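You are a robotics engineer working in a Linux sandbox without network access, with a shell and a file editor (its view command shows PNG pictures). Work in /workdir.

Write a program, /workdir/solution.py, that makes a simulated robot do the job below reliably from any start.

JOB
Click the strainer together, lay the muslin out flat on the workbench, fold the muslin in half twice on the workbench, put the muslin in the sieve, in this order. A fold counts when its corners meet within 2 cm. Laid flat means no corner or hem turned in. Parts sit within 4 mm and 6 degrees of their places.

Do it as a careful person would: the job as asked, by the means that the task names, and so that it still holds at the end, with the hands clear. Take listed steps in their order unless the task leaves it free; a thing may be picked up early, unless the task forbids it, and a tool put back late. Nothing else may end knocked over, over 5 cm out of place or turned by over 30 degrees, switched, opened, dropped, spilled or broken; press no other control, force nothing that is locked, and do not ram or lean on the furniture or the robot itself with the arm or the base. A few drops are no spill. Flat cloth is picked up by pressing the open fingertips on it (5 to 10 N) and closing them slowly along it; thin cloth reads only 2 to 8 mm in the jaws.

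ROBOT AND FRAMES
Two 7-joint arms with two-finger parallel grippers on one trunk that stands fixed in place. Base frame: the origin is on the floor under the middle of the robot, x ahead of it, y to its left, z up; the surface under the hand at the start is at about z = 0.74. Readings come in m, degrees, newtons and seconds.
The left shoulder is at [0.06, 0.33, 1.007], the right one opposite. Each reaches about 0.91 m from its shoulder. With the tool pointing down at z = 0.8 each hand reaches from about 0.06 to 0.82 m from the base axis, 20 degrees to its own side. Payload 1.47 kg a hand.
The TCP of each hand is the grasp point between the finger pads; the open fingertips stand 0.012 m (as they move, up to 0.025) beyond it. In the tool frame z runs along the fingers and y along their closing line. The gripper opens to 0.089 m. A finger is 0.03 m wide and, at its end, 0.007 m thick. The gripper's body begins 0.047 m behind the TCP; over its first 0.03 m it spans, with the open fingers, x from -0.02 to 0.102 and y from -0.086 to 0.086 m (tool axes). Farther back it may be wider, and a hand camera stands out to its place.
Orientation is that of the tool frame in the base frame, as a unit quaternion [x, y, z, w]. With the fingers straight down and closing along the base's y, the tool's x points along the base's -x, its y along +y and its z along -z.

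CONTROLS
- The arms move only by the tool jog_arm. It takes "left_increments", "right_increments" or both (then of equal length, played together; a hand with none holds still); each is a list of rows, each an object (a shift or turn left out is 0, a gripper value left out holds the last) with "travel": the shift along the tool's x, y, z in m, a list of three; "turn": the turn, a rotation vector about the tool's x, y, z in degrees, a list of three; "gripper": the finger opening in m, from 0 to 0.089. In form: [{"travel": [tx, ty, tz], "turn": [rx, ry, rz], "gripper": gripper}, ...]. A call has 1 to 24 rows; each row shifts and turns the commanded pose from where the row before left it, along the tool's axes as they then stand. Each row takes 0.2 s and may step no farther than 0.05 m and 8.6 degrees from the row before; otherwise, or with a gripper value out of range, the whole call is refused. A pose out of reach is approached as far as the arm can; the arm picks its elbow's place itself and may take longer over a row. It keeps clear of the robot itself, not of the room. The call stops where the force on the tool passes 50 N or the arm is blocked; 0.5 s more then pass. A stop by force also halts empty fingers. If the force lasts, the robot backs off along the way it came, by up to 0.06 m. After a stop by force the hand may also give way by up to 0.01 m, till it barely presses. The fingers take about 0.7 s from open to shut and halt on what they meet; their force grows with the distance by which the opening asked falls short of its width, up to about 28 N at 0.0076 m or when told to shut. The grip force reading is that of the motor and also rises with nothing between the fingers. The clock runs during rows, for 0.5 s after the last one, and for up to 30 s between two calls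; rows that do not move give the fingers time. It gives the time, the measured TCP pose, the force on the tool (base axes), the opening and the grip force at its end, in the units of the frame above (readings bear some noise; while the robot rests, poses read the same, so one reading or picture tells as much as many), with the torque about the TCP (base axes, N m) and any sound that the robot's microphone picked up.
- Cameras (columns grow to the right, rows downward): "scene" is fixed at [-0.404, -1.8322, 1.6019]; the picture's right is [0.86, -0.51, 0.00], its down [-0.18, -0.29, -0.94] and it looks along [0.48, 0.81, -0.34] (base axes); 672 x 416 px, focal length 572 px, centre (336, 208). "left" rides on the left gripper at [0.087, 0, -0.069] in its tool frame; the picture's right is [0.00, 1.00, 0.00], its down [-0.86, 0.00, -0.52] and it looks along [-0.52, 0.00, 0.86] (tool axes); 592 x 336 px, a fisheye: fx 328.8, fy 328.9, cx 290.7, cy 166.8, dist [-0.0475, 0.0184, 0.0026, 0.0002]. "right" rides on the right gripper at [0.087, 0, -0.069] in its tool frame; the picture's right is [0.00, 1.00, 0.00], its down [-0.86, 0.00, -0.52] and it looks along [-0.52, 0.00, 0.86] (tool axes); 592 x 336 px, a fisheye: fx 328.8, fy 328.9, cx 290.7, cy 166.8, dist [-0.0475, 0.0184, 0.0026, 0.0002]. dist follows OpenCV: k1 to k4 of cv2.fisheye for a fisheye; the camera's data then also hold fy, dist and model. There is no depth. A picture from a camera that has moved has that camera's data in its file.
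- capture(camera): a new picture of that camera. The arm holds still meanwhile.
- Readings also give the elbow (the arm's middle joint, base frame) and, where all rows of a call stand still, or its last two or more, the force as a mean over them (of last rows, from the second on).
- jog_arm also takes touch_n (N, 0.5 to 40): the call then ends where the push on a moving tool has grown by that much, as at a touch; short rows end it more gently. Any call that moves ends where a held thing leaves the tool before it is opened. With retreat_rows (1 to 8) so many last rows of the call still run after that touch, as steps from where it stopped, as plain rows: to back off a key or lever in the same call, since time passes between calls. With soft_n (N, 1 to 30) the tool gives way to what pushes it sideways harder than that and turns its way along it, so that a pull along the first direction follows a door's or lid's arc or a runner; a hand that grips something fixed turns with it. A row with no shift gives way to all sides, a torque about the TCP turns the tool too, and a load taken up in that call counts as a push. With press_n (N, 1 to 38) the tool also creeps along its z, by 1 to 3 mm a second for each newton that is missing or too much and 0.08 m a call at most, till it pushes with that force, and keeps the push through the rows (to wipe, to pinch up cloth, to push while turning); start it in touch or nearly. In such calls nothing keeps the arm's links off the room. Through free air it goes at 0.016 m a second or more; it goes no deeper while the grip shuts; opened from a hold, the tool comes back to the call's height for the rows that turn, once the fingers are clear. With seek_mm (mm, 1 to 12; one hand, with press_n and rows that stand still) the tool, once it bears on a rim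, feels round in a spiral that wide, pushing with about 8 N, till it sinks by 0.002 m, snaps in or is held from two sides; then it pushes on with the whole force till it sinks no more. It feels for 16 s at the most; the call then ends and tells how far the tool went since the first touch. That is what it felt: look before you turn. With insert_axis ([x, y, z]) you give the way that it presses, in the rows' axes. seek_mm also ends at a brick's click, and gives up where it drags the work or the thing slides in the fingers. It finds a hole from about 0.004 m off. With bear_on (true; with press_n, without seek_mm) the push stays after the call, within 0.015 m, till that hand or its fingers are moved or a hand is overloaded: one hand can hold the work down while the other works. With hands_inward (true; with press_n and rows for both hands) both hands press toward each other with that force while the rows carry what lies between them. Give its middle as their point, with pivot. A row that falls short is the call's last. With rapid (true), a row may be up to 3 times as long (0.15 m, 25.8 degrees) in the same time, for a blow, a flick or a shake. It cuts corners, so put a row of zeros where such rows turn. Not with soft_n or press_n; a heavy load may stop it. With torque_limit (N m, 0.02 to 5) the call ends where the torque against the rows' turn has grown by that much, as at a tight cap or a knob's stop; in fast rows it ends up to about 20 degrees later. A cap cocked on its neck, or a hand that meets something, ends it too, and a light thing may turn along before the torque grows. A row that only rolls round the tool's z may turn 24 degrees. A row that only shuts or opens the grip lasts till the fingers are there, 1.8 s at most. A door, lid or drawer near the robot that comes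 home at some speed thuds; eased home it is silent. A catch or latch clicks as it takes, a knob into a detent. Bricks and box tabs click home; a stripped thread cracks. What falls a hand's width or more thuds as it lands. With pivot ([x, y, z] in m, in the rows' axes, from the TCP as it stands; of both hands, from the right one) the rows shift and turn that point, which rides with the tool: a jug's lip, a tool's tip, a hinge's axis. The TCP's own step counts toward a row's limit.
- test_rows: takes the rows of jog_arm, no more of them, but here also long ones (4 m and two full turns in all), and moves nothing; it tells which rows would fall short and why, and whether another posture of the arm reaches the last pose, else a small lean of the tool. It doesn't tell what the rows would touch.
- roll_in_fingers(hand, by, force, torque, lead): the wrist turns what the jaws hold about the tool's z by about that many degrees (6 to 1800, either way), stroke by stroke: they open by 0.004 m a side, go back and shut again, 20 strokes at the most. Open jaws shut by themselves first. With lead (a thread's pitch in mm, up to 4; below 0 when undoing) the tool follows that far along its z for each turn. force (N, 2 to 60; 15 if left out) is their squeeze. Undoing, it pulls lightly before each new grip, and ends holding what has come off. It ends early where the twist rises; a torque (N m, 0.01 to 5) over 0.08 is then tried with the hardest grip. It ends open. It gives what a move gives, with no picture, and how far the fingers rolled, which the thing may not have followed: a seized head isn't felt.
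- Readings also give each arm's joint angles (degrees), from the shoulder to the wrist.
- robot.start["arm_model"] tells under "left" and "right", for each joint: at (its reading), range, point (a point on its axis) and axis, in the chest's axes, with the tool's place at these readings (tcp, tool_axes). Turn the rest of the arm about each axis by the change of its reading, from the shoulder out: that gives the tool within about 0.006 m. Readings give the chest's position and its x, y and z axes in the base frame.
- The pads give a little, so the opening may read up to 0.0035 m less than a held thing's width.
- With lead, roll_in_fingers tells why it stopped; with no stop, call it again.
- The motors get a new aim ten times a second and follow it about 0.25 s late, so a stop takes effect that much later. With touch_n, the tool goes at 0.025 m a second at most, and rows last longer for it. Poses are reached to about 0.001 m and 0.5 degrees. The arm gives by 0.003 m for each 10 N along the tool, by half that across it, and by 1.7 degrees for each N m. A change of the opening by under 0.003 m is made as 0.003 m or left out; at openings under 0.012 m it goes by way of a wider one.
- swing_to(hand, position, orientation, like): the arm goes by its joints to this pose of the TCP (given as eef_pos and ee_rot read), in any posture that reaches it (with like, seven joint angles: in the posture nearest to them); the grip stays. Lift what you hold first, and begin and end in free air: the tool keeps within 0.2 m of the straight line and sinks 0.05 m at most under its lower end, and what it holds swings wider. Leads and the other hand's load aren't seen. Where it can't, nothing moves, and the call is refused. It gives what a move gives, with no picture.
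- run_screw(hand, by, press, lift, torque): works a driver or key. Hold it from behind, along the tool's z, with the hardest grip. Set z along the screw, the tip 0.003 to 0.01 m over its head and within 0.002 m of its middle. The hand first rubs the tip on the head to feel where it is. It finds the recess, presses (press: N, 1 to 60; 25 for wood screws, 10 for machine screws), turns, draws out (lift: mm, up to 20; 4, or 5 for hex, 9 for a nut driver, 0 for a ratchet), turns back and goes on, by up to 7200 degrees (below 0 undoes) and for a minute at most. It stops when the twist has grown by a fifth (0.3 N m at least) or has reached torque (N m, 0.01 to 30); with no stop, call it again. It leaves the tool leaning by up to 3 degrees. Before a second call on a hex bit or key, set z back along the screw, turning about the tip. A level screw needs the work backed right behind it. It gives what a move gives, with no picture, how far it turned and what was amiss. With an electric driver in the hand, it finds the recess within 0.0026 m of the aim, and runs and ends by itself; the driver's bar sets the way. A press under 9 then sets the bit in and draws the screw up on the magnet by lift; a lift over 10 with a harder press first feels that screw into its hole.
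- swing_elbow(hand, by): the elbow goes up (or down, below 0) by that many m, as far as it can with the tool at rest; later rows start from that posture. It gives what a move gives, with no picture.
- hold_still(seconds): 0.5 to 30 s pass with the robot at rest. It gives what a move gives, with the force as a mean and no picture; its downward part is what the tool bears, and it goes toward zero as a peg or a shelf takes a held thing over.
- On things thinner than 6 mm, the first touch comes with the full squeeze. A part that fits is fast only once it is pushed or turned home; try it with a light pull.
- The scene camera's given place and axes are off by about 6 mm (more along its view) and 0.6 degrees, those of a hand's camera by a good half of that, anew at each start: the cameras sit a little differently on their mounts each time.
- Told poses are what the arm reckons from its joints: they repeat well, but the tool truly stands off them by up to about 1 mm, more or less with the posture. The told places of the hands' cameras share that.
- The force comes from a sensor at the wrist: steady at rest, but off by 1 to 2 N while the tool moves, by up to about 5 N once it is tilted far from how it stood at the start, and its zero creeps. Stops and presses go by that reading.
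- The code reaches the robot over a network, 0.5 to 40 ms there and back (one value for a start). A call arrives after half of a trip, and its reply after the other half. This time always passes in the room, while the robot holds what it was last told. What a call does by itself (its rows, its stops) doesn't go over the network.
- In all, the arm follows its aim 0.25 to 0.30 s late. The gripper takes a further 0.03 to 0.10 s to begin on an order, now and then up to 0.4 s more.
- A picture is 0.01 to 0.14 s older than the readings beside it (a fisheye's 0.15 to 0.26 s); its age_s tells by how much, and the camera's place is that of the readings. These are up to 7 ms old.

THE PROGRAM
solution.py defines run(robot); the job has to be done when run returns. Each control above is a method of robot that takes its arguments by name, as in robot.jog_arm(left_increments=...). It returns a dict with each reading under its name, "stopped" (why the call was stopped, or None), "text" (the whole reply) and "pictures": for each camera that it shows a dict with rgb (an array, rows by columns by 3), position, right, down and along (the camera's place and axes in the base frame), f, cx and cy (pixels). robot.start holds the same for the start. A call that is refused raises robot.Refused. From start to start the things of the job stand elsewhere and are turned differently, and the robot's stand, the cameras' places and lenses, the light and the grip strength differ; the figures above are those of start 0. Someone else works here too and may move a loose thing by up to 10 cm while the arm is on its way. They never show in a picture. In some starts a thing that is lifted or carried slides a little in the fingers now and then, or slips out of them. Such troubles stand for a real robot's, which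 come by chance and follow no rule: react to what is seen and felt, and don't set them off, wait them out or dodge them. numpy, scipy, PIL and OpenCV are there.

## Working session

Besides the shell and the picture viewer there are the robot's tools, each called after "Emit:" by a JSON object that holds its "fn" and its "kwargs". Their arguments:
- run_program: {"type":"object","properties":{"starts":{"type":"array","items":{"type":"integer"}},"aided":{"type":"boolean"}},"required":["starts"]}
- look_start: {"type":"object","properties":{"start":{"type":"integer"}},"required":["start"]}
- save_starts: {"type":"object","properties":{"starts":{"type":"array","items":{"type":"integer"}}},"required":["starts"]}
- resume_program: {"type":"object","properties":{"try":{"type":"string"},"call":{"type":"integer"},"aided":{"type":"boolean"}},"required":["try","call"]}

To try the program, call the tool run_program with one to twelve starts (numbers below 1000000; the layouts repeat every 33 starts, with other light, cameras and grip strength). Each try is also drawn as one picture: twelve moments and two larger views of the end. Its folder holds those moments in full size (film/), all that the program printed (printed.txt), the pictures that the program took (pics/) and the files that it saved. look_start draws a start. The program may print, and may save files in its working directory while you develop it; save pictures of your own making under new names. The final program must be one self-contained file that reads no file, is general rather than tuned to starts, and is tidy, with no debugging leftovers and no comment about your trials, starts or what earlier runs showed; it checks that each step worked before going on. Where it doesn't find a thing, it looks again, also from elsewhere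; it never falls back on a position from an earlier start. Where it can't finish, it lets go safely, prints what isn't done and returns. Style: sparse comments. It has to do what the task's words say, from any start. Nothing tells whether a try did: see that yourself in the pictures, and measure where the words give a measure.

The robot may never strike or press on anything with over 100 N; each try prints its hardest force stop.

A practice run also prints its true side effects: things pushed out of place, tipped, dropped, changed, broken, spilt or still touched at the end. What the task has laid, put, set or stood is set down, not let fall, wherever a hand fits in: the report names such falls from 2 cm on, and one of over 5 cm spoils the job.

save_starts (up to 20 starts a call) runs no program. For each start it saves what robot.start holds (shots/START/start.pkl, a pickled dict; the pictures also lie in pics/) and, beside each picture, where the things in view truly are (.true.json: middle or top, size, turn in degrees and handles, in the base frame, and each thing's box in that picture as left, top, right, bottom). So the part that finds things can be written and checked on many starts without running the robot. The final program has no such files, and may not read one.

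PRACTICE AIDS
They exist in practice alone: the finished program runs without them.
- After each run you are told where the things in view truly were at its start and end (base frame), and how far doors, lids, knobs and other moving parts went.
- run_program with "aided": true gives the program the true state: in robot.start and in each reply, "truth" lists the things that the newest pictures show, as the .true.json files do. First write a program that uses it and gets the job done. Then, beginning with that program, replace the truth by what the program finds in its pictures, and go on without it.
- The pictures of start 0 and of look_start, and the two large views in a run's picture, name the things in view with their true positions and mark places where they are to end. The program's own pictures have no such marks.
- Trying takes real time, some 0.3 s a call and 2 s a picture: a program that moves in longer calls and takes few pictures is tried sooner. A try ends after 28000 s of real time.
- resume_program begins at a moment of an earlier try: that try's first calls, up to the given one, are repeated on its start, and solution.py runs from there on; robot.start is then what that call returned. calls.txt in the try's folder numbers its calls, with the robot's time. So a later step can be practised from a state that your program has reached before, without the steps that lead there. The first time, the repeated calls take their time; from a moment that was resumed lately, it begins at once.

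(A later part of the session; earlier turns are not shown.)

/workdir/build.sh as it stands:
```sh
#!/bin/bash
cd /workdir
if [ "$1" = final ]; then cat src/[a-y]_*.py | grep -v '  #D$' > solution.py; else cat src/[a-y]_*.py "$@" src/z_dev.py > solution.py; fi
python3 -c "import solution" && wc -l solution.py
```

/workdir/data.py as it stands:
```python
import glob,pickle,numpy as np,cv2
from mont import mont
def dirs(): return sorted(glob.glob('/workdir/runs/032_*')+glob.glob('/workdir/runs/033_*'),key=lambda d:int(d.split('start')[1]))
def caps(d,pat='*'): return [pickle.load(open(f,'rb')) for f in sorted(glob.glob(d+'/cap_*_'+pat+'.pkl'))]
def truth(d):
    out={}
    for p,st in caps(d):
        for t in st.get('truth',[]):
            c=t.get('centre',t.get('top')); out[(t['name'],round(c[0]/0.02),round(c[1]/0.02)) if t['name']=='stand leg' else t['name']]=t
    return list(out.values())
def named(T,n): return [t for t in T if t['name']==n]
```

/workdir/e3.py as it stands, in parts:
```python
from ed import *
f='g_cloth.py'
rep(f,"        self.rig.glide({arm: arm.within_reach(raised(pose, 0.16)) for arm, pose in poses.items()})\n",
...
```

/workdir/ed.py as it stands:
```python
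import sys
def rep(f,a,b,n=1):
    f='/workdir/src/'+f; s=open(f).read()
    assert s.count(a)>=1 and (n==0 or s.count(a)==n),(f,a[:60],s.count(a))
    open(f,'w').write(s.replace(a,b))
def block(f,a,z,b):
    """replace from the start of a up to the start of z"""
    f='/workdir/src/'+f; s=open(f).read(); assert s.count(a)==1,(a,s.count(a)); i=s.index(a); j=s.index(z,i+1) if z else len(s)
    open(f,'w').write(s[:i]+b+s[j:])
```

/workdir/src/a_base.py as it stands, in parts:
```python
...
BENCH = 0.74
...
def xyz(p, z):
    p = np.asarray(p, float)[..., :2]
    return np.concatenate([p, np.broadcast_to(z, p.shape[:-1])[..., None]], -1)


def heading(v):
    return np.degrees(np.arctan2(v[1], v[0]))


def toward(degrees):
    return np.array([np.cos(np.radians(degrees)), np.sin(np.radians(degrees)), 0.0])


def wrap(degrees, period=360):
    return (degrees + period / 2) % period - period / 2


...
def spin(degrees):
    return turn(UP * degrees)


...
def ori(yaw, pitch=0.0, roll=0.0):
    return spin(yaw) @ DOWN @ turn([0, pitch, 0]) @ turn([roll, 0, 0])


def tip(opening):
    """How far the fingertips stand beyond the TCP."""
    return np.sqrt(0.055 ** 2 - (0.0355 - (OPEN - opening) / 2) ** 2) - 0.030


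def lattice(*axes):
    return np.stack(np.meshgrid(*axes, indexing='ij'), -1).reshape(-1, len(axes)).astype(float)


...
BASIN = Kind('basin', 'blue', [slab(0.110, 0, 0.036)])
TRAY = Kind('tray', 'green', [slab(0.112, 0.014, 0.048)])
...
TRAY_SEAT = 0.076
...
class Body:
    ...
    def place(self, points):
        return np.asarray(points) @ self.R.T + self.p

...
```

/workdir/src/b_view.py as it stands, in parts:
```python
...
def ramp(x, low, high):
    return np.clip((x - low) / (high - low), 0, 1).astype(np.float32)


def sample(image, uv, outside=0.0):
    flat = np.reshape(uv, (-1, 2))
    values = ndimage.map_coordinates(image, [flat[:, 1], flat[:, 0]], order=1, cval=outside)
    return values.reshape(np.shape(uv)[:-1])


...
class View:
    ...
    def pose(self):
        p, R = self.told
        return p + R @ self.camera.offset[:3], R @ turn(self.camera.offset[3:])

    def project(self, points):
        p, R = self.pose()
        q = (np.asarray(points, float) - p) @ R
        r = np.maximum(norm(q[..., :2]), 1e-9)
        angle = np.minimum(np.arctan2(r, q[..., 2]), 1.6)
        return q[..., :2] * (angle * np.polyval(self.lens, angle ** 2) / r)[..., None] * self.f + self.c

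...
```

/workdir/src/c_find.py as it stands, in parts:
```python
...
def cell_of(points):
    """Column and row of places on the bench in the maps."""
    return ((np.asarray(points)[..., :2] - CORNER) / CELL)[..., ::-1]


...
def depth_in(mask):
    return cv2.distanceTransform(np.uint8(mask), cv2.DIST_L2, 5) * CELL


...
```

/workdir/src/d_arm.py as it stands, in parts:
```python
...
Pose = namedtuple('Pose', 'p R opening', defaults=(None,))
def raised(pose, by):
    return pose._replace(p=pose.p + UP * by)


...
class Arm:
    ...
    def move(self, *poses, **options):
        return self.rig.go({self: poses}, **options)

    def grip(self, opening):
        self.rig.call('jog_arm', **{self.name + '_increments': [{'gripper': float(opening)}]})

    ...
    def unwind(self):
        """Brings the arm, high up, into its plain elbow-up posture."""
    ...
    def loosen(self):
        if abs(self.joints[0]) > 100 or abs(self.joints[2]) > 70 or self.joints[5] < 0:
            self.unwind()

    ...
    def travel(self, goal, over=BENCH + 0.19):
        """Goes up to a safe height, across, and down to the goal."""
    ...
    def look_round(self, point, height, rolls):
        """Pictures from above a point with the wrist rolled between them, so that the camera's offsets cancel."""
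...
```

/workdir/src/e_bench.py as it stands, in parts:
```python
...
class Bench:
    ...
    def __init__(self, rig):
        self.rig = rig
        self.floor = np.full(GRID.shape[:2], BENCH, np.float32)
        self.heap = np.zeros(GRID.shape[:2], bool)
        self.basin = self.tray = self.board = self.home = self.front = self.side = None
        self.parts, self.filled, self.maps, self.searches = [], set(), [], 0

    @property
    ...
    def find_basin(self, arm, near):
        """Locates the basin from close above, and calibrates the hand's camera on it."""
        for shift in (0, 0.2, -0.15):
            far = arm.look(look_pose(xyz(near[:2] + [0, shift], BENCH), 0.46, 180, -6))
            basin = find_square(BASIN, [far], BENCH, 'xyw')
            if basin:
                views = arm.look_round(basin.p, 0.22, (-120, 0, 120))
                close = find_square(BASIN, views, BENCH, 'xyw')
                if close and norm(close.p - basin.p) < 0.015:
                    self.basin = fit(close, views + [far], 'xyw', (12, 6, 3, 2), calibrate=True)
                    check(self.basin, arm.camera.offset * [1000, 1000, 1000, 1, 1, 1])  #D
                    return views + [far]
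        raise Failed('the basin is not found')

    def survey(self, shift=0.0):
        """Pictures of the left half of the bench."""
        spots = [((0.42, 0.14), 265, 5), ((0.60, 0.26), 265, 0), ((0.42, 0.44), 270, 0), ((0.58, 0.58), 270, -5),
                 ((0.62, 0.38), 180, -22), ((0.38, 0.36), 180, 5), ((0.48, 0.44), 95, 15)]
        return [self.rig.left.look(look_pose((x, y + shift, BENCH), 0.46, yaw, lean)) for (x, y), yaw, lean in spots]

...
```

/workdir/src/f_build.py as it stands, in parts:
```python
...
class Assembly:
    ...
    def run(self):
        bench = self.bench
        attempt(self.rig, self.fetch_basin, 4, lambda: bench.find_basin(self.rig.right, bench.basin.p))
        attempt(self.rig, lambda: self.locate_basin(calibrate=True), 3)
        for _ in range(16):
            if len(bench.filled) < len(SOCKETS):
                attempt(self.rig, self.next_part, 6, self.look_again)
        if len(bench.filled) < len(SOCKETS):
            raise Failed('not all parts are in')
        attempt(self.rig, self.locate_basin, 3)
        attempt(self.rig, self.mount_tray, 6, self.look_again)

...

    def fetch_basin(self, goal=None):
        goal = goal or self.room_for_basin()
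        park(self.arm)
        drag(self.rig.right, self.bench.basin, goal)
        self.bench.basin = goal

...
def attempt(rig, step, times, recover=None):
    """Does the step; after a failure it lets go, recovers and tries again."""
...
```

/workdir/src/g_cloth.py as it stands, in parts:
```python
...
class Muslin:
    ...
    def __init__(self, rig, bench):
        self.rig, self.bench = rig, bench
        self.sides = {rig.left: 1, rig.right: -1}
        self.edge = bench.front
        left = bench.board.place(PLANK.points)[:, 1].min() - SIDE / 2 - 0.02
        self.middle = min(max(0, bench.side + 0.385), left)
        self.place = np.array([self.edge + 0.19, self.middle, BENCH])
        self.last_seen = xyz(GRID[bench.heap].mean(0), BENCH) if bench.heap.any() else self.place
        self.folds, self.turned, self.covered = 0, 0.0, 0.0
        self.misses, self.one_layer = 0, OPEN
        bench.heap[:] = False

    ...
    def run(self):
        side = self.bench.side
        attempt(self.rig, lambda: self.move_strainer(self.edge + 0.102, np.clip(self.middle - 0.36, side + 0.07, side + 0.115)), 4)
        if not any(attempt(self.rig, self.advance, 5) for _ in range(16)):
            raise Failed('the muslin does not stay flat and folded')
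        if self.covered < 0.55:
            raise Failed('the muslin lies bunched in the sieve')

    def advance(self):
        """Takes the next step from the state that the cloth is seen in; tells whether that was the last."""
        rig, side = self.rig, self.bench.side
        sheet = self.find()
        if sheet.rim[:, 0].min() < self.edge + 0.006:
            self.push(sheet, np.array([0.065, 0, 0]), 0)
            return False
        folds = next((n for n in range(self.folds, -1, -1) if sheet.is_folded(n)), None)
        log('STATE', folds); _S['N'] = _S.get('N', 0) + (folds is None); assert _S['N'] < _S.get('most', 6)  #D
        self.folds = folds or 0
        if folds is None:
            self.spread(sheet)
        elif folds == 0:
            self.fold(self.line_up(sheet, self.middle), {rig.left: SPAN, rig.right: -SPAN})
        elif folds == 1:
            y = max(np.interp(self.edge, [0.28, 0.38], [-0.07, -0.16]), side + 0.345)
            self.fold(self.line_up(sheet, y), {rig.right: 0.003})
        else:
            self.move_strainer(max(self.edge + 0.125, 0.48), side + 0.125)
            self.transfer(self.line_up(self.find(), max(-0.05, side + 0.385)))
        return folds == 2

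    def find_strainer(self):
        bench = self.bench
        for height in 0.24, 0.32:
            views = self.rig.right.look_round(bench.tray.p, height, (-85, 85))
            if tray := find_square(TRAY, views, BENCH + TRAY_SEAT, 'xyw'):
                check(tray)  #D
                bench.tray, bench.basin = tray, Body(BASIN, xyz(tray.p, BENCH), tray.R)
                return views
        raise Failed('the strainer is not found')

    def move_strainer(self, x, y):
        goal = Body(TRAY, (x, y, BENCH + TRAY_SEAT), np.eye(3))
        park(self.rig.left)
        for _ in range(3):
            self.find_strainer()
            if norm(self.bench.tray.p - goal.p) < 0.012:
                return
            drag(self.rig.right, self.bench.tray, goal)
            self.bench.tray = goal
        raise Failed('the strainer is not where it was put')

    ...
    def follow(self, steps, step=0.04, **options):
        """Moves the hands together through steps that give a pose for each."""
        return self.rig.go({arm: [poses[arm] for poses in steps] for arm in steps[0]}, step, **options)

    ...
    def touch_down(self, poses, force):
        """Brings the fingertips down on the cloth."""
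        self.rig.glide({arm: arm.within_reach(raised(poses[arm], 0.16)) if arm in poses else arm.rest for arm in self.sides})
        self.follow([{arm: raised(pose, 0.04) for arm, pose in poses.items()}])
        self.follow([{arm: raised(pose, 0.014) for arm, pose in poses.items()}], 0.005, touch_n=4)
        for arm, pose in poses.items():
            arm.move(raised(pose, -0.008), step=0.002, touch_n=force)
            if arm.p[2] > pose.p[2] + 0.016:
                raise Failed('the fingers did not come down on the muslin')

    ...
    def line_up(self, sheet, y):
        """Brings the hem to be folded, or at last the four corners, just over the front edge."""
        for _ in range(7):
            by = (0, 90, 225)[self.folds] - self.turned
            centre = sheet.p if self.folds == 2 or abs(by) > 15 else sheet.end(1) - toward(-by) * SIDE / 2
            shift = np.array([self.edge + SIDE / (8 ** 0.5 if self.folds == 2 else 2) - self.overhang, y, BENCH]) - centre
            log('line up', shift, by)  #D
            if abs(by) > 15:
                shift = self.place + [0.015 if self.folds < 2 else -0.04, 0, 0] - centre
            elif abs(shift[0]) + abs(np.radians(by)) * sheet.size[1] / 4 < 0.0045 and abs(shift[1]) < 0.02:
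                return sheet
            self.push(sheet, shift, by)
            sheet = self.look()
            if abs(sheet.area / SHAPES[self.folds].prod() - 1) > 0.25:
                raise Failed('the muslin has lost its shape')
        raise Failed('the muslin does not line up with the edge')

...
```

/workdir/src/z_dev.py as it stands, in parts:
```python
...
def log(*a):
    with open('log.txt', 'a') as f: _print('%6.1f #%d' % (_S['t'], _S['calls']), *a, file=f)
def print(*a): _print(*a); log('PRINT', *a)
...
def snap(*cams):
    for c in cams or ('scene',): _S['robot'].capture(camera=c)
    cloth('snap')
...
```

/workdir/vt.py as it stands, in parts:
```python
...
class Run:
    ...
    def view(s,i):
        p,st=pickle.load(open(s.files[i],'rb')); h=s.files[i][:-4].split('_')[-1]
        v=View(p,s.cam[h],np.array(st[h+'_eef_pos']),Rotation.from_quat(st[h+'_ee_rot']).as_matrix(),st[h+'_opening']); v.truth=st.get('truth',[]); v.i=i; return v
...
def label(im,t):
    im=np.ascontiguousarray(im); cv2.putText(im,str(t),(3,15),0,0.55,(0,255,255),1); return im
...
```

View /workdir/tmp/a.png

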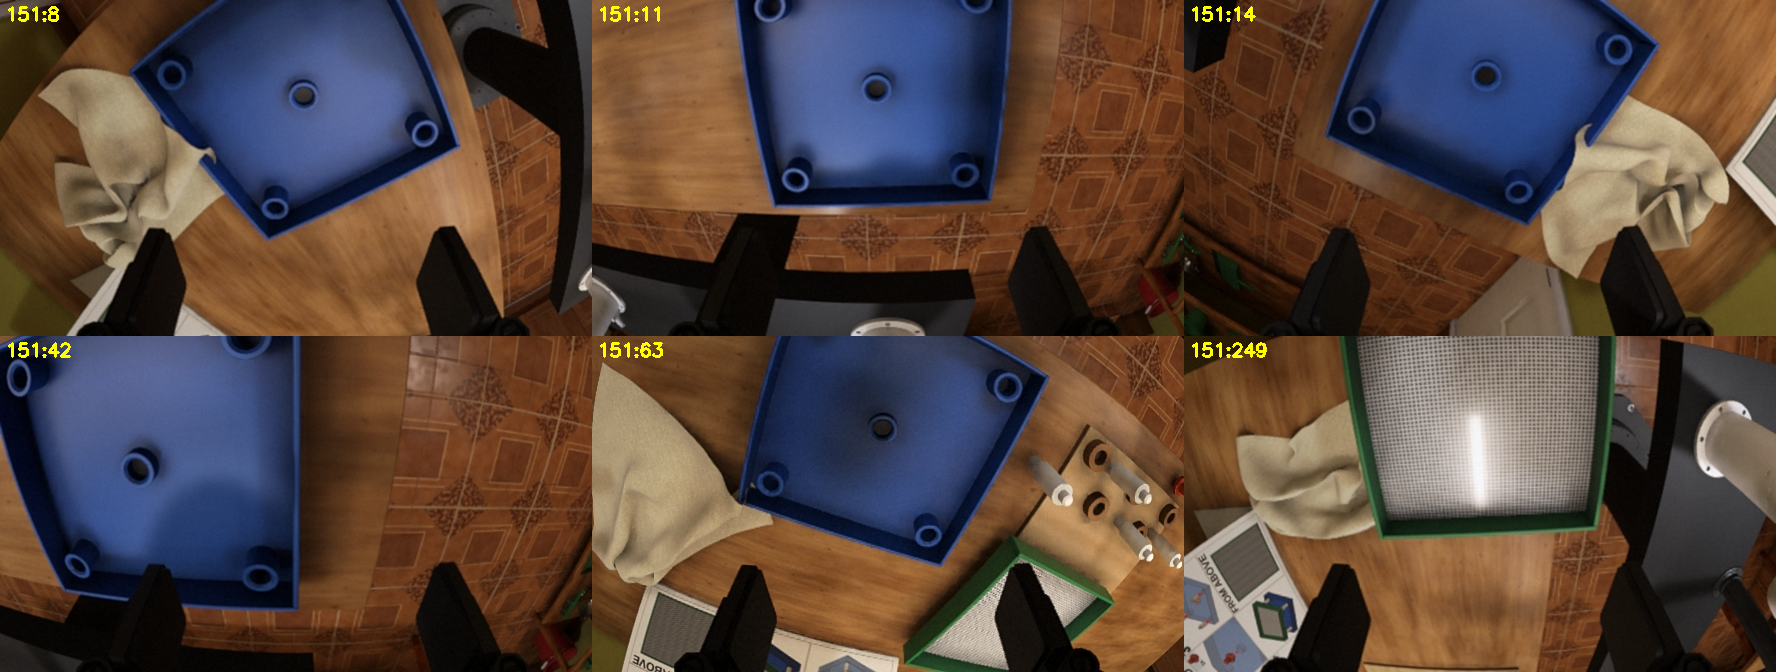

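```bash
cd /workdir; cat vt.py | head -60; cat src/b_view.py | sed -n 1,135p
```

```text
import glob,time
exec(''.join(open(f).read() for f in sorted(glob.glob('/workdir/src/[a-y]_*.py'))))
from data import dirs,caps,truth,named,mont,pickle
np.set_printoptions(precision=4,suppress=True,linewidth=200)
def views(d,pat,h,cam):
    return [View(p,cam,np.array(st[h+'_eef_pos']),Rotation.from_quat(st[h+'_ee_rot']).as_matrix(),st[h+'_opening']) for p,st in caps(d,pat)]
def body_of(t):
    k={'catch basin':BASIN,'mesh tray':TRAY,'stand leg':LEG,'drain plug':PLUG}[t['name']]
    R=spin(t['yaw'])@turn([t['tilt'] if t['tilt']>10 else 0,0,0])
    return Body(k,np.array(t['centre'])-R[:,2]*k.length/2,R)
def draw(v,bodies,f=None,z=1):
    im=(v.rgb[...,::-1] if f is None else np.dstack([np.clip(getattr(v,f)*200,0,255)]*3)).astype(np.uint8).copy()
    im[v.clear<1]//=2; im[v.clear<1]+=np.uint8([40,0,40])
    im=cv2.resize(im,None,fx=z,fy=z,interpolation=cv2.INTER_CUBIC)
    for b in bodies:
        for u in v.project(b.place(v.outline(b)[0])):
            x,y=((u+0.5)*z-0.5).round().astype(int)
            if 0<=x<im.shape[1] and 0<=y<im.shape[0]: im[y,x]=(255,255,0)
    return im
def crop(v,b,f=None,size=0.06,px=300):
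    uv=v.project(b.centre); k=size*330/norm(v.pose()[0]-b.centre); z=px/2/k
    im=(v.rgb[...,::-1] if f is None else np.dstack([np.clip(getattr(v,f)*200,0,255)]*3)).astype(np.uint8).copy()
    M=np.array([[z,0,px/2-uv[0]*z],[0,z,px/2-uv[1]*z]]); im=cv2.warpAffine(im,M,(px,px),flags=cv2.INTER_CUBIC)
    for u in v.project(b.place(v.outline(b)[0])): cv2.circle(im,tuple(((M@np.r_[u,1])*16).astype(int).tolist()),10,(255,200,0),-1,cv2.LINE_AA,4)
    return im
log=check=cloth=lambda *a:None
import os,re
class Run:
    def __init__(s,n,start=None):
        s.d=sorted(glob.glob('/workdir/runs/%03d_start%s'%(n,'*' if start is None else start)))[0]; s.cam={h:Camera() for h in HANDS}
        s.files={int(os.path.basename(f).split('_')[1]):f for f in glob.glob(s.d+'/cap_*.pkl')}; s.ids=sorted(s.files); s.log=open(s.d+'/log.txt').read()
        for h in HANDS:
            k=[i for i in s.ids if h in os.path.basename(s.files[i])]
            if k: s.view(k[0])
        for h,m in zip(('right','left'),re.findall(r'CHECK basin.* m \S+ \[(.*)\]',s.log)): s.cam[h].offset=np.array(m.split(),float)*[.001,.001,.001,1,1,1]
    def view(s,i):
        p,st=pickle.load(open(s.files[i],'rb')); h=s.files[i][:-4].split('_')[-1]
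        v=View(p,s.cam[h],np.array(st[h+'_eef_pos']),Rotation.from_quat(st[h+'_ee_rot']).as_matrix(),st[h+'_opening']); v.truth=st.get('truth',[]); v.i=i; return v
    def views(s,a,b): return [s.view(i) for i in s.ids if a<=i<=b]
def label(im,t):
    im=np.ascontiguousarray(im); cv2.putText(im,str(t),(3,15),0,0.55,(0,255,255),1); return im
def fake_rig():
    from truth import start
    class R_: pass
    r=R_(); r.start=start(0); return Rig(r)
def rebuild(r):
    rig=fake_rig(); b=Bench(rig)
    R=[r.view(i) for i in r.ids if 'right' in r.files[i][-10:]][:5]; L=[r.view(i) for i in r.ids if 'left' in r.files[i][-10:]]
    V=L[:7]; b.basin=b.home=find_square(BASIN,R,BENCH,'xyw'); b.tray=find_square(TRAY,V,BOARD,'xyzw'); b.board=find_board(V,b.tray,b.basin); b.map_floor(V,R); b.take_stock(V)
    return rig,b,L
def showmap(b,k=0,extra=()):
    im=cv2.applyColorMap(np.uint8(np.clip((b.maps[k]-0.73)*2500,0,255)),cv2.COLORMAP_TURBO)
    for p in extra: cv2.circle(im,tuple(cell_of(p).round().astype(int).tolist()),1,(255,255,255),-1)
    return np.ascontiguousarray(im[20:380,300:760][::-1,::-1])
# ---------------------------------------------------------------- seeing

def ramp(x, low, high):
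    return np.clip((x - low) / (high - low), 0, 1).astype(np.float32)


def sample(image, uv, outside=0.0):
    flat = np.reshape(uv, (-1, 2))
    values = ndimage.map_coordinates(image, [flat[:, 1], flat[:, 0]], order=1, cval=outside)
    return values.reshape(np.shape(uv)[:-1])


def fill_hull(image, points, value):
    hull = cv2.convexHull(np.round(np.clip(points, -4000, 4000) * 16).astype(np.int32))
    cv2.fillConvexPoly(image, hull, value, shift=4)


class Camera:
    """What has been learnt about a hand camera: its offset on the mount and how it renders the wood."""

    def __init__(self):
        self.offset = np.zeros(6)
        self.wood = None


class View:
    """A fisheye picture with its camera and the hand that took it."""

    def __init__(self, picture, camera, tcp, tool, opening):
        self.rgb = np.asarray(picture['rgb'], np.float32)
        self.camera, self.tcp, self.tool, self.opening = camera, tcp, tool, opening
        self.told = np.array(picture['position'], float), np.array([picture[k] for k in ('right', 'down', 'along')]).T
        self.f = np.array([picture['f'], picture['fy']])
        self.c = np.array([picture['cx'], picture['cy']])
        self.lens = np.r_[np.array(picture['dist'])[::-1], 1]
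        if camera.wood is None:
            camera.wood = self.wood_tint()

    def pose(self):
        p, R = self.told
        return p + R @ self.camera.offset[:3], R @ turn(self.camera.offset[3:])

    def project(self, points):
        p, R = self.pose()
        q = (np.asarray(points, float) - p) @ R
        r = np.maximum(norm(q[..., :2]), 1e-9)
        angle = np.minimum(np.arctan2(r, q[..., 2]), 1.6)
        return q[..., :2] * (angle * np.polyval(self.lens, angle ** 2) / r)[..., None] * self.f + self.c

    @cached_property
    def clear(self):
        """1 where the fingers do not hide the scene."""
        mask = np.zeros(self.rgb.shape[:2], np.float32)
        mask[2:-2, 2:-2] = 1
        inner, end = self.opening / 2 - 0.004, tip(self.opening)
        for side in (-1, 1):
            finger = np.r_[lattice([-0.017, 0.017], [side * inner, side * (inner + 0.015)], [end + 0.004]),
                           lattice([-0.019, 0.019], [side * inner, side * (inner + 0.030)], [end - 0.060])]
            fill_hull(mask, self.project(finger @ self.tool.T + self.tcp), 0)
        return mask

    @cached_property
    def tint(self):
        """Blue against red, and green against both."""
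        r, g, b = np.moveaxis(np.log(cv2.GaussianBlur(self.rgb, (0, 0), 0.7) + 6), 2, 0)
        return b - r, g - (r + b) / 2

    def wood_tint(self):
        pale, green = self.tint
        warm = (pale < -0.55) & (green > 0) & (green < 0.2) & (self.rgb[..., 0] > np.median(self.rgb[..., 0]))
        return np.median(pale[warm]), np.median(green[warm])

    @cached_property
    def pale(self):
        return self.tint[0] - self.camera.wood[0]

    @cached_property
    def greenish(self):
        return self.tint[1] - self.camera.wood[1]

    @cached_property
    def blue(self):
        return ramp(self.pale, 0.5, 1.3) * ramp(self.rgb[..., 2], 4, 14)

    @cached_property
    def green(self):
        return ramp(self.greenish + self.pale / 2, 0.15, 0.65) * ramp(self.greenish, 0.0, 0.12)

    @cached_property
    def red(self):
        return ramp(-self.greenish - self.pale / 2, 0.10, 0.60)

    @cached_property
    def light(self):
        return cv2.GaussianBlur(self.rgb[..., 2], (0, 0), 0.7) / np.float32(np.percentile(self.rgb[..., 0], 75))

    @cached_property
    def white(self):
        return ramp(self.pale, 0, 0.9) * ramp(self.light, 0.1, 0.4) * ramp(-self.pale, -1.6, -1.1)

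    @cached_property
    def plastic(self):
        return ramp(self.pale, 0.35, 0.70) * ramp(self.light, 0.3, 0.6) * ramp(-self.pale, -1.45, -1.15)

    @cached_property
    def tan(self):
        return ramp(self.pale, -0.1, 0.5)

    @cached_property
    def cloth(self):
        return ramp(self.pale + 2 * self.greenish, 0.15, 0.50)

    @cached_property
    def yellow(self):
        return self.greenish - self.pale / 2

    @cached_property
    def tone(self):
        return np.log(self.rgb[..., 1] + 6)

    @cached_property
    def detail(self):
        """The blue channel without its soft shadows."""
        level = np.log(cv2.GaussianBlur(self.rgb[..., 2], (0, 0), 0.8) + 10) + self.pale / 2
        return level - cv2.GaussianBlur(level, (0, 0), 3)

    def visible(self, blockers=()):
        mask = self.clear.copy()
        for body in blockers:
            for piece in body.kind.pieces:
                points = body.place(piece)
                fill_hull(mask, self.project(((points[:, None] + points[::1 + len(points) // 9]) / 2).reshape(-1, 3)), 0)
        return cv2.erode(mask, np.ones((5, 5))) if blockers else mask

    def outline(self, body):
```

```bash
cd /workdir; cat > t30.py <<'E'
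# the far wall at the start, one per layout
import sys
from vt import *
ims={}; 
for d in sorted(glob.glob('/workdir/runs/0[3-9]*_start*'),reverse=True):
    n=int(d.split('/')[-1][:3]); s=int(d.split('start')[1])
    if s%33 in ims or not os.path.exists(d+'/cap_014_right.pkl') or not os.path.exists(d+'/cap_008_right.pkl'): continue
    r=Run(n,s); v=r.view(14); t=[t for t in v.truth if t['name']=='catch basin']
    if not t: continue
    c=np.array(t[0]['centre']); R=spin(wrap(t[0]['yaw'],90))
    ij=np.moveaxis(np.mgrid[:130,:260],0,-1); pts=xyz(np.array([0.19,0.13])-ij*0.001,0)@R.T+xyz(c,BENCH+0.036)
    uv=v.project(pts).astype(np.float32)
    ims[s%33]=label(cv2.remap(v.rgb[...,::-1].astype(np.uint8),uv[...,0],uv[...,1],cv2.INTER_CUBIC),'L%d %d_%d'%(s%33,n,s))
ims=[ims[k] for k in sorted(ims)]; W=6
while len(ims)%W: ims.append(ims[0]*0)
cv2.imwrite('tmp/a.png',np.vstack([np.hstack(ims[i:i+W]) for i in range(0,len(ims),W)]))
E
python3 t30.py; sed -n 135,219p src/b_view.py | grep -n -A22 'def top_views'; grep -n -A16 'def top_views\|def agreed\|def patches' src/c_find.py
```

```text
16:def top_views(views, colour, z, blockers=(), flattest=0.5):
17-    """Each view's colour as a map of the plane at height z; nan where it is not seen."""
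18-    maps = []
19-    points = xyz(GRID[::4, ::4] + 1.5 * CELL, z)
20-    for view in views:
21-        uv = np.dstack([view.project(points), unit(view.pose()[0] - points)[..., 2]]).astype(np.float32)
22-        u, v, steep = cv2.split(cv2.resize(uv, GRID.shape[1::-1]))
23-        shown = (cv2.remap(view.visible(blockers), u, v, cv2.INTER_LINEAR) > 0.99) & (steep > flattest)
24-        maps.append(np.where(shown, cv2.remap(getattr(view, colour), u, v, cv2.INTER_LINEAR), np.nan))
25-    return np.array(maps, np.float32)
26-
27-
28:def agreed(maps, least=1, unseen=0.0):
29-    """The lowest value among the views, so that glare and things at other heights drop out."""
30-    return np.where(np.isfinite(maps).sum(0) >= least, np.fmin.reduce(maps), np.float32(unseen))
31-
32-
33-def depth_in(mask):
34-    return cv2.distanceTransform(np.uint8(mask), cv2.DIST_L2, 5) * CELL
35-
36-
37:def patches(mask, radius):
38-    """The parts of the mask that have room for a disc of this radius, parted at their necks."""
39-    mask = ndimage.binary_fill_holes(cv2.morphologyEx(np.uint8(mask), cv2.MORPH_CLOSE, disc(0.004)))
40-    cores, count = ndimage.label(depth_in(mask) > radius)
41-    distance, nearest = ndimage.distance_transform_edt(cores == 0, CELL, return_indices=True)
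42-    owner = cores[tuple(nearest)] * mask * (distance < radius + 0.08)
43-    return [ndimage.binary_propagation(cores == i, mask=owner == i) for i in range(1, count + 1)]
44-
45-
46-def peaks(score, floor, apart, most):
47-    score, found = score.copy(), []
48-    while len(found) < most and score.max() > floor:
49-        found.append(GRID[np.unravel_index(score.argmax(), score.shape)])
50-        score[norm(GRID - found[-1]) < apart] = floor
51-    return found
52-
53-
```

View /workdir/tmp/a.png

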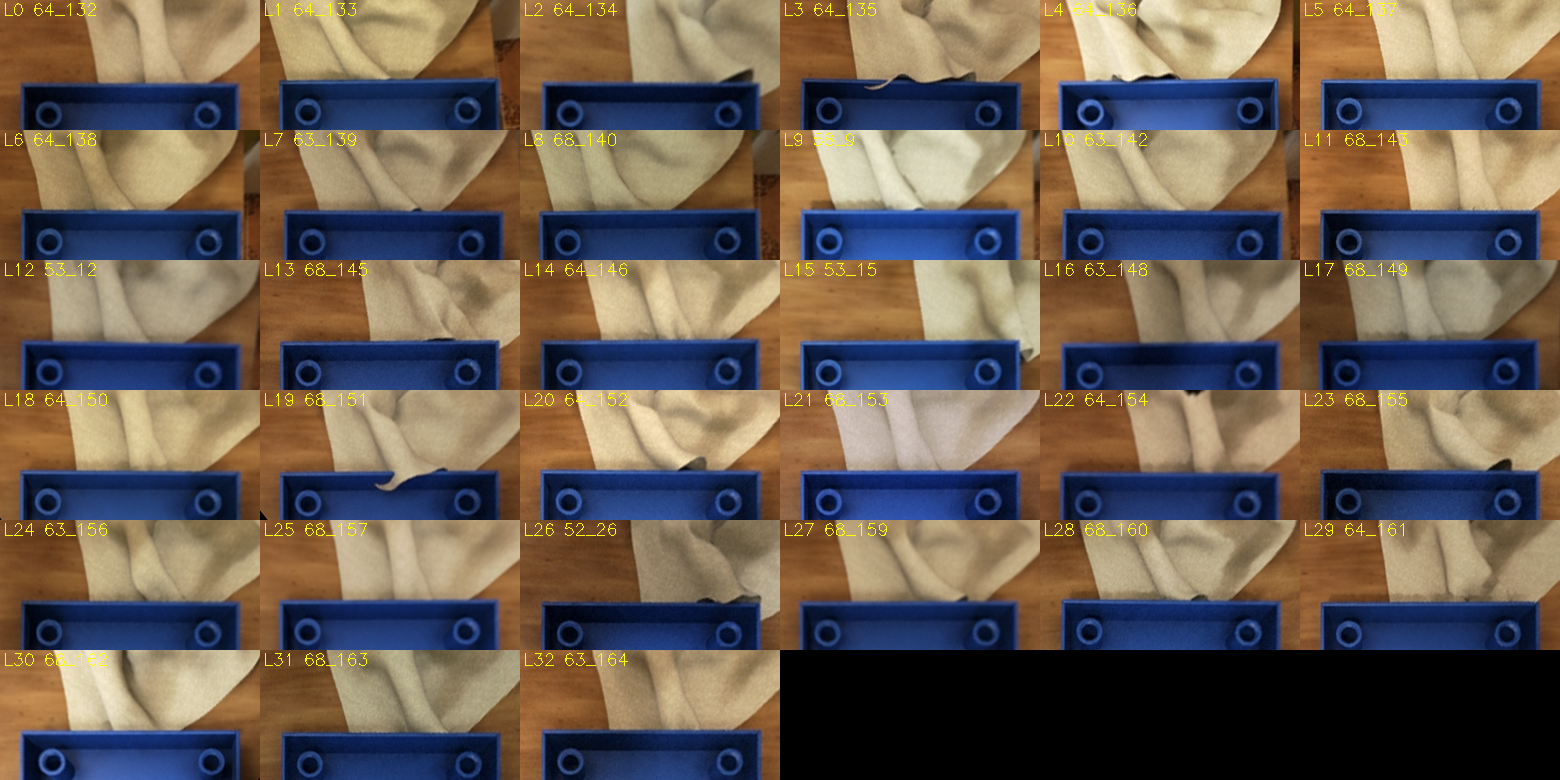

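```bash
cd /workdir; cat > t31.py <<'E'
import sys
from vt import *
def on_wall(basin, views):
    spots = lattice(*[np.arange(-0.1055, 0.106, 0.001)] * 2, [BASIN.length])
    spots = basin.place(spots[np.abs(spots[:, :2]).max(1) > 0.09])
    out=[]
    for v in views:
        inside = np.abs((v.pose()[0] - basin.p) @ basin.R)[:2].max() < 0.11
        hit = sample((1 - v.blue) * ramp(v.light, 0.15, 0.3) * v.clear, v.project(spots)) > 0.5
        out.append((int(hit.sum()), int(inside)))
    return out
seen=set()
for d in sorted(glob.glob('/workdir/runs/0[3-9]*_start*'),reverse=True):
    n=int(d.split('/')[-1][:3]); s=int(d.split('start')[1])
    if s in seen or not os.path.exists(d+'/cap_014_right.pkl') or not os.path.exists(d+'/cap_008_right.pkl'): continue
    seen.add(s); r=Run(n,s); V=[r.view(i) for i in (8,11,14)]; t=[t for t in V[-1].truth if t['name']=='catch basin']
    if not t: continue
    b=Body(BASIN,xyz(t[0]['centre'],BENCH),spin(wrap(t[0]['yaw'],90)))
    o=on_wall(b,V)
    if max(a for a,_ in o)>0: print(n,s,'L',s%33,o)
print(len(seen))
E
python3 t31.py
```

```text
68 151 L 19 [(176, 1), (0, 1), (266, 1)]
64 135 L 3 [(22, 1), (0, 1), (38, 1)]
52 26 L 26 [(0, 1), (6, 1), (0, 1)]
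48
```

```bash
cd /workdir; sed -i 's|hit = sample.*|hit = sample((v.pale < 1.25) * (v.rgb[..., 0] > 0.35 * np.percentile(v.rgb[..., 0], 75)) * v.clear, v.project(spots)) > 0.5|' t31.py; python3 t31.py
```

```text
68 163 L 31 [(0, 1), (45, 1), (0, 1)]
68 162 L 30 [(0, 1), (45, 1), (0, 1)]
68 160 L 28 [(0, 1), (135, 1), (0, 1)]
68 159 L 27 [(0, 1), (64, 1), (0, 1)]
68 157 L 25 [(0, 1), (27, 1), (0, 1)]
68 155 L 23 [(0, 1), (12, 1), (24, 1)]
68 153 L 21 [(47, 1), (3, 1), (0, 1)]
68 151 L 19 [(362, 1), (0, 1), (332, 1)]
68 149 L 17 [(0, 1), (29, 1), (0, 1)]
68 145 L 13 [(0, 1), (28, 1), (0, 1)]
68 140 L 8 [(0, 1), (10, 1), (6, 1)]
64 161 L 29 [(0, 1), (220, 1), (0, 1)]
64 154 L 22 [(0, 1), (124, 1), (0, 1)]
64 152 L 20 [(0, 1), (50, 1), (0, 1)]
64 150 L 18 [(0, 1), (34, 1), (0, 1)]
64 146 L 14 [(0, 1), (136, 1), (0, 1)]
64 138 L 6 [(0, 1), (82, 1), (0, 1)]
64 137 L 5 [(160, 1), (72, 1), (0, 1)]
64 136 L 4 [(41, 1), (15, 1), (148, 1)]
64 135 L 3 [(72, 1), (0, 1), (75, 1)]
64 134 L 2 [(0, 1), (7, 1), (0, 1)]
64 133 L 1 [(0, 1), (108, 1), (0, 1)]
64 132 L 0 [(6, 1), (41, 1), (1, 1)]
63 156 L 24 [(0, 1), (89, 1), (0, 1)]
63 148 L 16 [(0, 1), (86, 1), (2, 1)]
63 142 L 10 [(4, 1), (111, 1), (0, 1)]
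63 139 L 7 [(121, 1), (43, 1), (2, 1)]
58 9 L 9 [(0, 1), (336, 1), (0, 1)]
58 7 L 7 [(0, 1), (141, 1), (0, 1)]
58 6 L 6 [(0, 1), (48, 1), (67, 1)]
58 5 L 5 [(3, 1), (136, 1), (0, 1)]
58 22 L 22 [(0, 1), (31, 1), (0, 1)]
58 20 L 20 [(0, 1), (18, 1), (0, 1)]
58 2 L 2 [(0, 1), (16, 1), (2, 1)]
58 18 L 18 [(103, 1), (28, 1), (0, 1)]
58 16 L 16 [(0, 1), (62, 1), (0, 1)]
58 14 L 14 [(68, 1), (5, 1), (11, 1)]
58 10 L 10 [(9, 1), (103, 1), (0, 1)]
53 15 L 15 [(109, 1), (75, 1), (0, 1)]
53 12 L 12 [(0, 1), (4, 1), (3, 1)]
52 26 L 26 [(0, 1), (9, 1), (0, 1)]
38 29 L 29 [(0, 1), (152, 1), (0, 1)]
36 17 L 17 [(7, 1), (94, 1), (0, 1)]
35 1 L 1 [(477, 1), (69, 1), (0, 1)]
48
```

```bash
cd /workdir; sed -i 's|hit = sample.*|hit = (sample((1 - v.blue) * ramp(v.light, 0.1, 0.25) * v.clear, v.project(spots)) > 0.35) \& (spots[:,0] > basin.p[0] + 0.08)|' t31.py; python3 t31.py
```

```text
68 151 L 19 [(204, 1), (0, 1), (297, 1)]
64 135 L 3 [(41, 1), (0, 1), (53, 1)]
63 139 L 7 [(2, 1), (0, 1), (0, 1)]
52 26 L 26 [(0, 1), (7, 1), (0, 1)]
48
```

```bash
cd /workdir; python3 - <<'E'
from ed import *
rep('e_bench.py', '''        self.parts, self.filled, self.maps, self.searches = [], set(), [], 0
''', '''        self.parts, self.filled, self.maps, self.basin_views, self.searches = [], set(), [], [], 0
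''')
rep('e_bench.py', '''                views = arm.look_round(basin.p, 0.22, (-120, 0, 120))
''', '''                views = self.basin_views = arm.look_round(basin.p, 0.22, (-120, 0, 120))
''')
rep('e_bench.py', '''    def survey(self, shift=0.0):''', '''    def draped(self):
        """The point of the basin's rim that the muslin hangs over, or None."""
        spots = lattice(*[np.arange(-0.1055, 0.106, 0.001)] * 2, [BASIN.length])
        spots = self.basin.place(spots[np.abs(spots).max(1) > 0.09])
        spots = spots[sample(depth_in(~self.heap), cell_of(spots)) < 0.06]
        hits = sum(sample((1 - view.blue) * ramp(view.light, 0.1, 0.25) * view.clear, view.project(spots)) > 0.35
                   for view in self.basin_views)
        log('draped', len(spots), hits.sum())  #D
        return hits @ spots / hits.sum() if hits.sum() > 15 else None

    def survey(self, shift=0.0):''')
rep('f_build.py', '''        attempt(self.rig, self.fetch_basin, 4, lambda: bench.find_basin(self.rig.right, bench.basin.p))
''', '''        for step in self.free_basin, self.fetch_basin:
            attempt(self.rig, step, 4, lambda: bench.find_basin(self.rig.right, bench.basin.p))
''')
rep('f_build.py', '''    def fetch_basin(self, goal=None):''', '''    def free_basin(self):
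        """Lifts the muslin off the basin's wall where it hangs over that."""
        bench, arm = self.bench, self.rig.right
        for height in 0.045, 0.06, 0.08:
            if (point := bench.draped()) is None:
                return
            away = heading(point - bench.basin.p)
            away -= wrap(away - bench.basin.yaw, 90)
            hold = Pose(xyz(point + toward(away) * 0.030, BENCH + 0.005 + tip(0)), ori(180 + wrap(away, 180)))
            arm.travel(raised(hold, 0.06)._replace(opening=0.06))
            arm.move(raised(hold, -0.003), step=0.005, touch_n=4)
            arm.move(*[arm.pose._replace(opening=opening) for opening in np.r_[np.linspace(0.06, 0, 8), 0, 0]])
            snap('right')  #D
            aside = Pose(hold.p + toward(away) * 0.03, hold.R)
            arm.move(raised(hold, height), raised(aside, height), raised(aside, 0.005), step=0.01)
            snap('right')  #D
            arm.grip(0.04)
            arm.move(raised(aside, 0.08))
            bench.find_basin(arm, bench.basin.p)

    def fetch_basin(self, goal=None):''')
# cloth: guarded descent, find the strainer again after a failure, looser angle for the last line-up
rep('g_cloth.py', '''        self.follow([{arm: raised(pose, 0.04) for arm, pose in poses.items()}])
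''', '''        self.follow([{arm: raised(pose, 0.04) for arm, pose in poses.items()}], 0.025)
''')
rep('g_cloth.py', "attempt(self.rig, self.advance, 5)", "attempt(self.rig, self.advance, 5, self.recover)")
rep('g_cloth.py', '''    def advance(self):''', '''    def recover(self):
        self.rig.left.unwind()
        self.move_strainer(*self.strainer_place)

    def advance(self):''')
rep('g_cloth.py', '''        side = self.bench.side
        attempt(self.rig, lambda: self.move_strainer(self.edge + 0.102, np.clip(self.middle - 0.36, side + 0.07, side + 0.115)), 4)
''', '''        attempt(self.rig, self.place_strainer, 4)
''')
rep('g_cloth.py', '''        self.last_seen = xyz(''', '''        self.strainer = np.array([self.edge + 0.102, np.clip(self.middle - 0.36, bench.side + 0.07, bench.side + 0.115)])
        self.last_seen = xyz(''')
rep('g_cloth.py', '''    def recover(self):
        self.rig.left.unwind()
        self.move_strainer(*self.strainer_place)

''', '')
rep('g_cloth.py', "self.advance, 5, self.recover)", "self.advance, 5, self.place_strainer)")
rep('g_cloth.py', '''            self.move_strainer(max(self.edge + 0.125, 0.48), side + 0.125)
''', '''            self.strainer = np.array([max(self.edge + 0.125, 0.48), side + 0.125])
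            self.place_strainer()
''')
rep('g_cloth.py', '''    def move_strainer(self, x, y):
        goal = Body(TRAY, (x, y, BENCH + TRAY_SEAT), np.eye(3))
''', '''    def place_strainer(self):
        goal = Body(TRAY, xyz(self.strainer, BENCH + TRAY_SEAT), np.eye(3))
''')
rep('g_cloth.py', '''        for height in 0.24, 0.32:
            views = self.rig.right.look_round(bench.tray.p, height, (-85, 85))
''', '''        self.rig.right.loosen()
        for shift, height in (0, 0.24), (0, 0.32), (0.15, 0.32):
            views = self.rig.right.look_round(bench.tray.p + [0, shift, 0], height, (-85, 85))
''')
rep('g_cloth.py', '''            elif abs(shift[0]) + abs(np.radians(by)) * sheet.size[1] / 4 < 0.0045 and abs(shift[1]) < 0.02:''',
 '''            elif abs(shift[0]) + abs(np.radians(by)) * (0.08, 0.04, 0.02)[self.folds] < slack and abs(shift[1]) < 0.02:''')
rep('g_cloth.py', '''        for _ in range(7):
            by = (0, 90, 225)''', '''        for slack in np.linspace(0.004, 0.007, 7):
            by = (0, 90, 225)''')
E
./build.sh
```

```text
1927 solution.py
```

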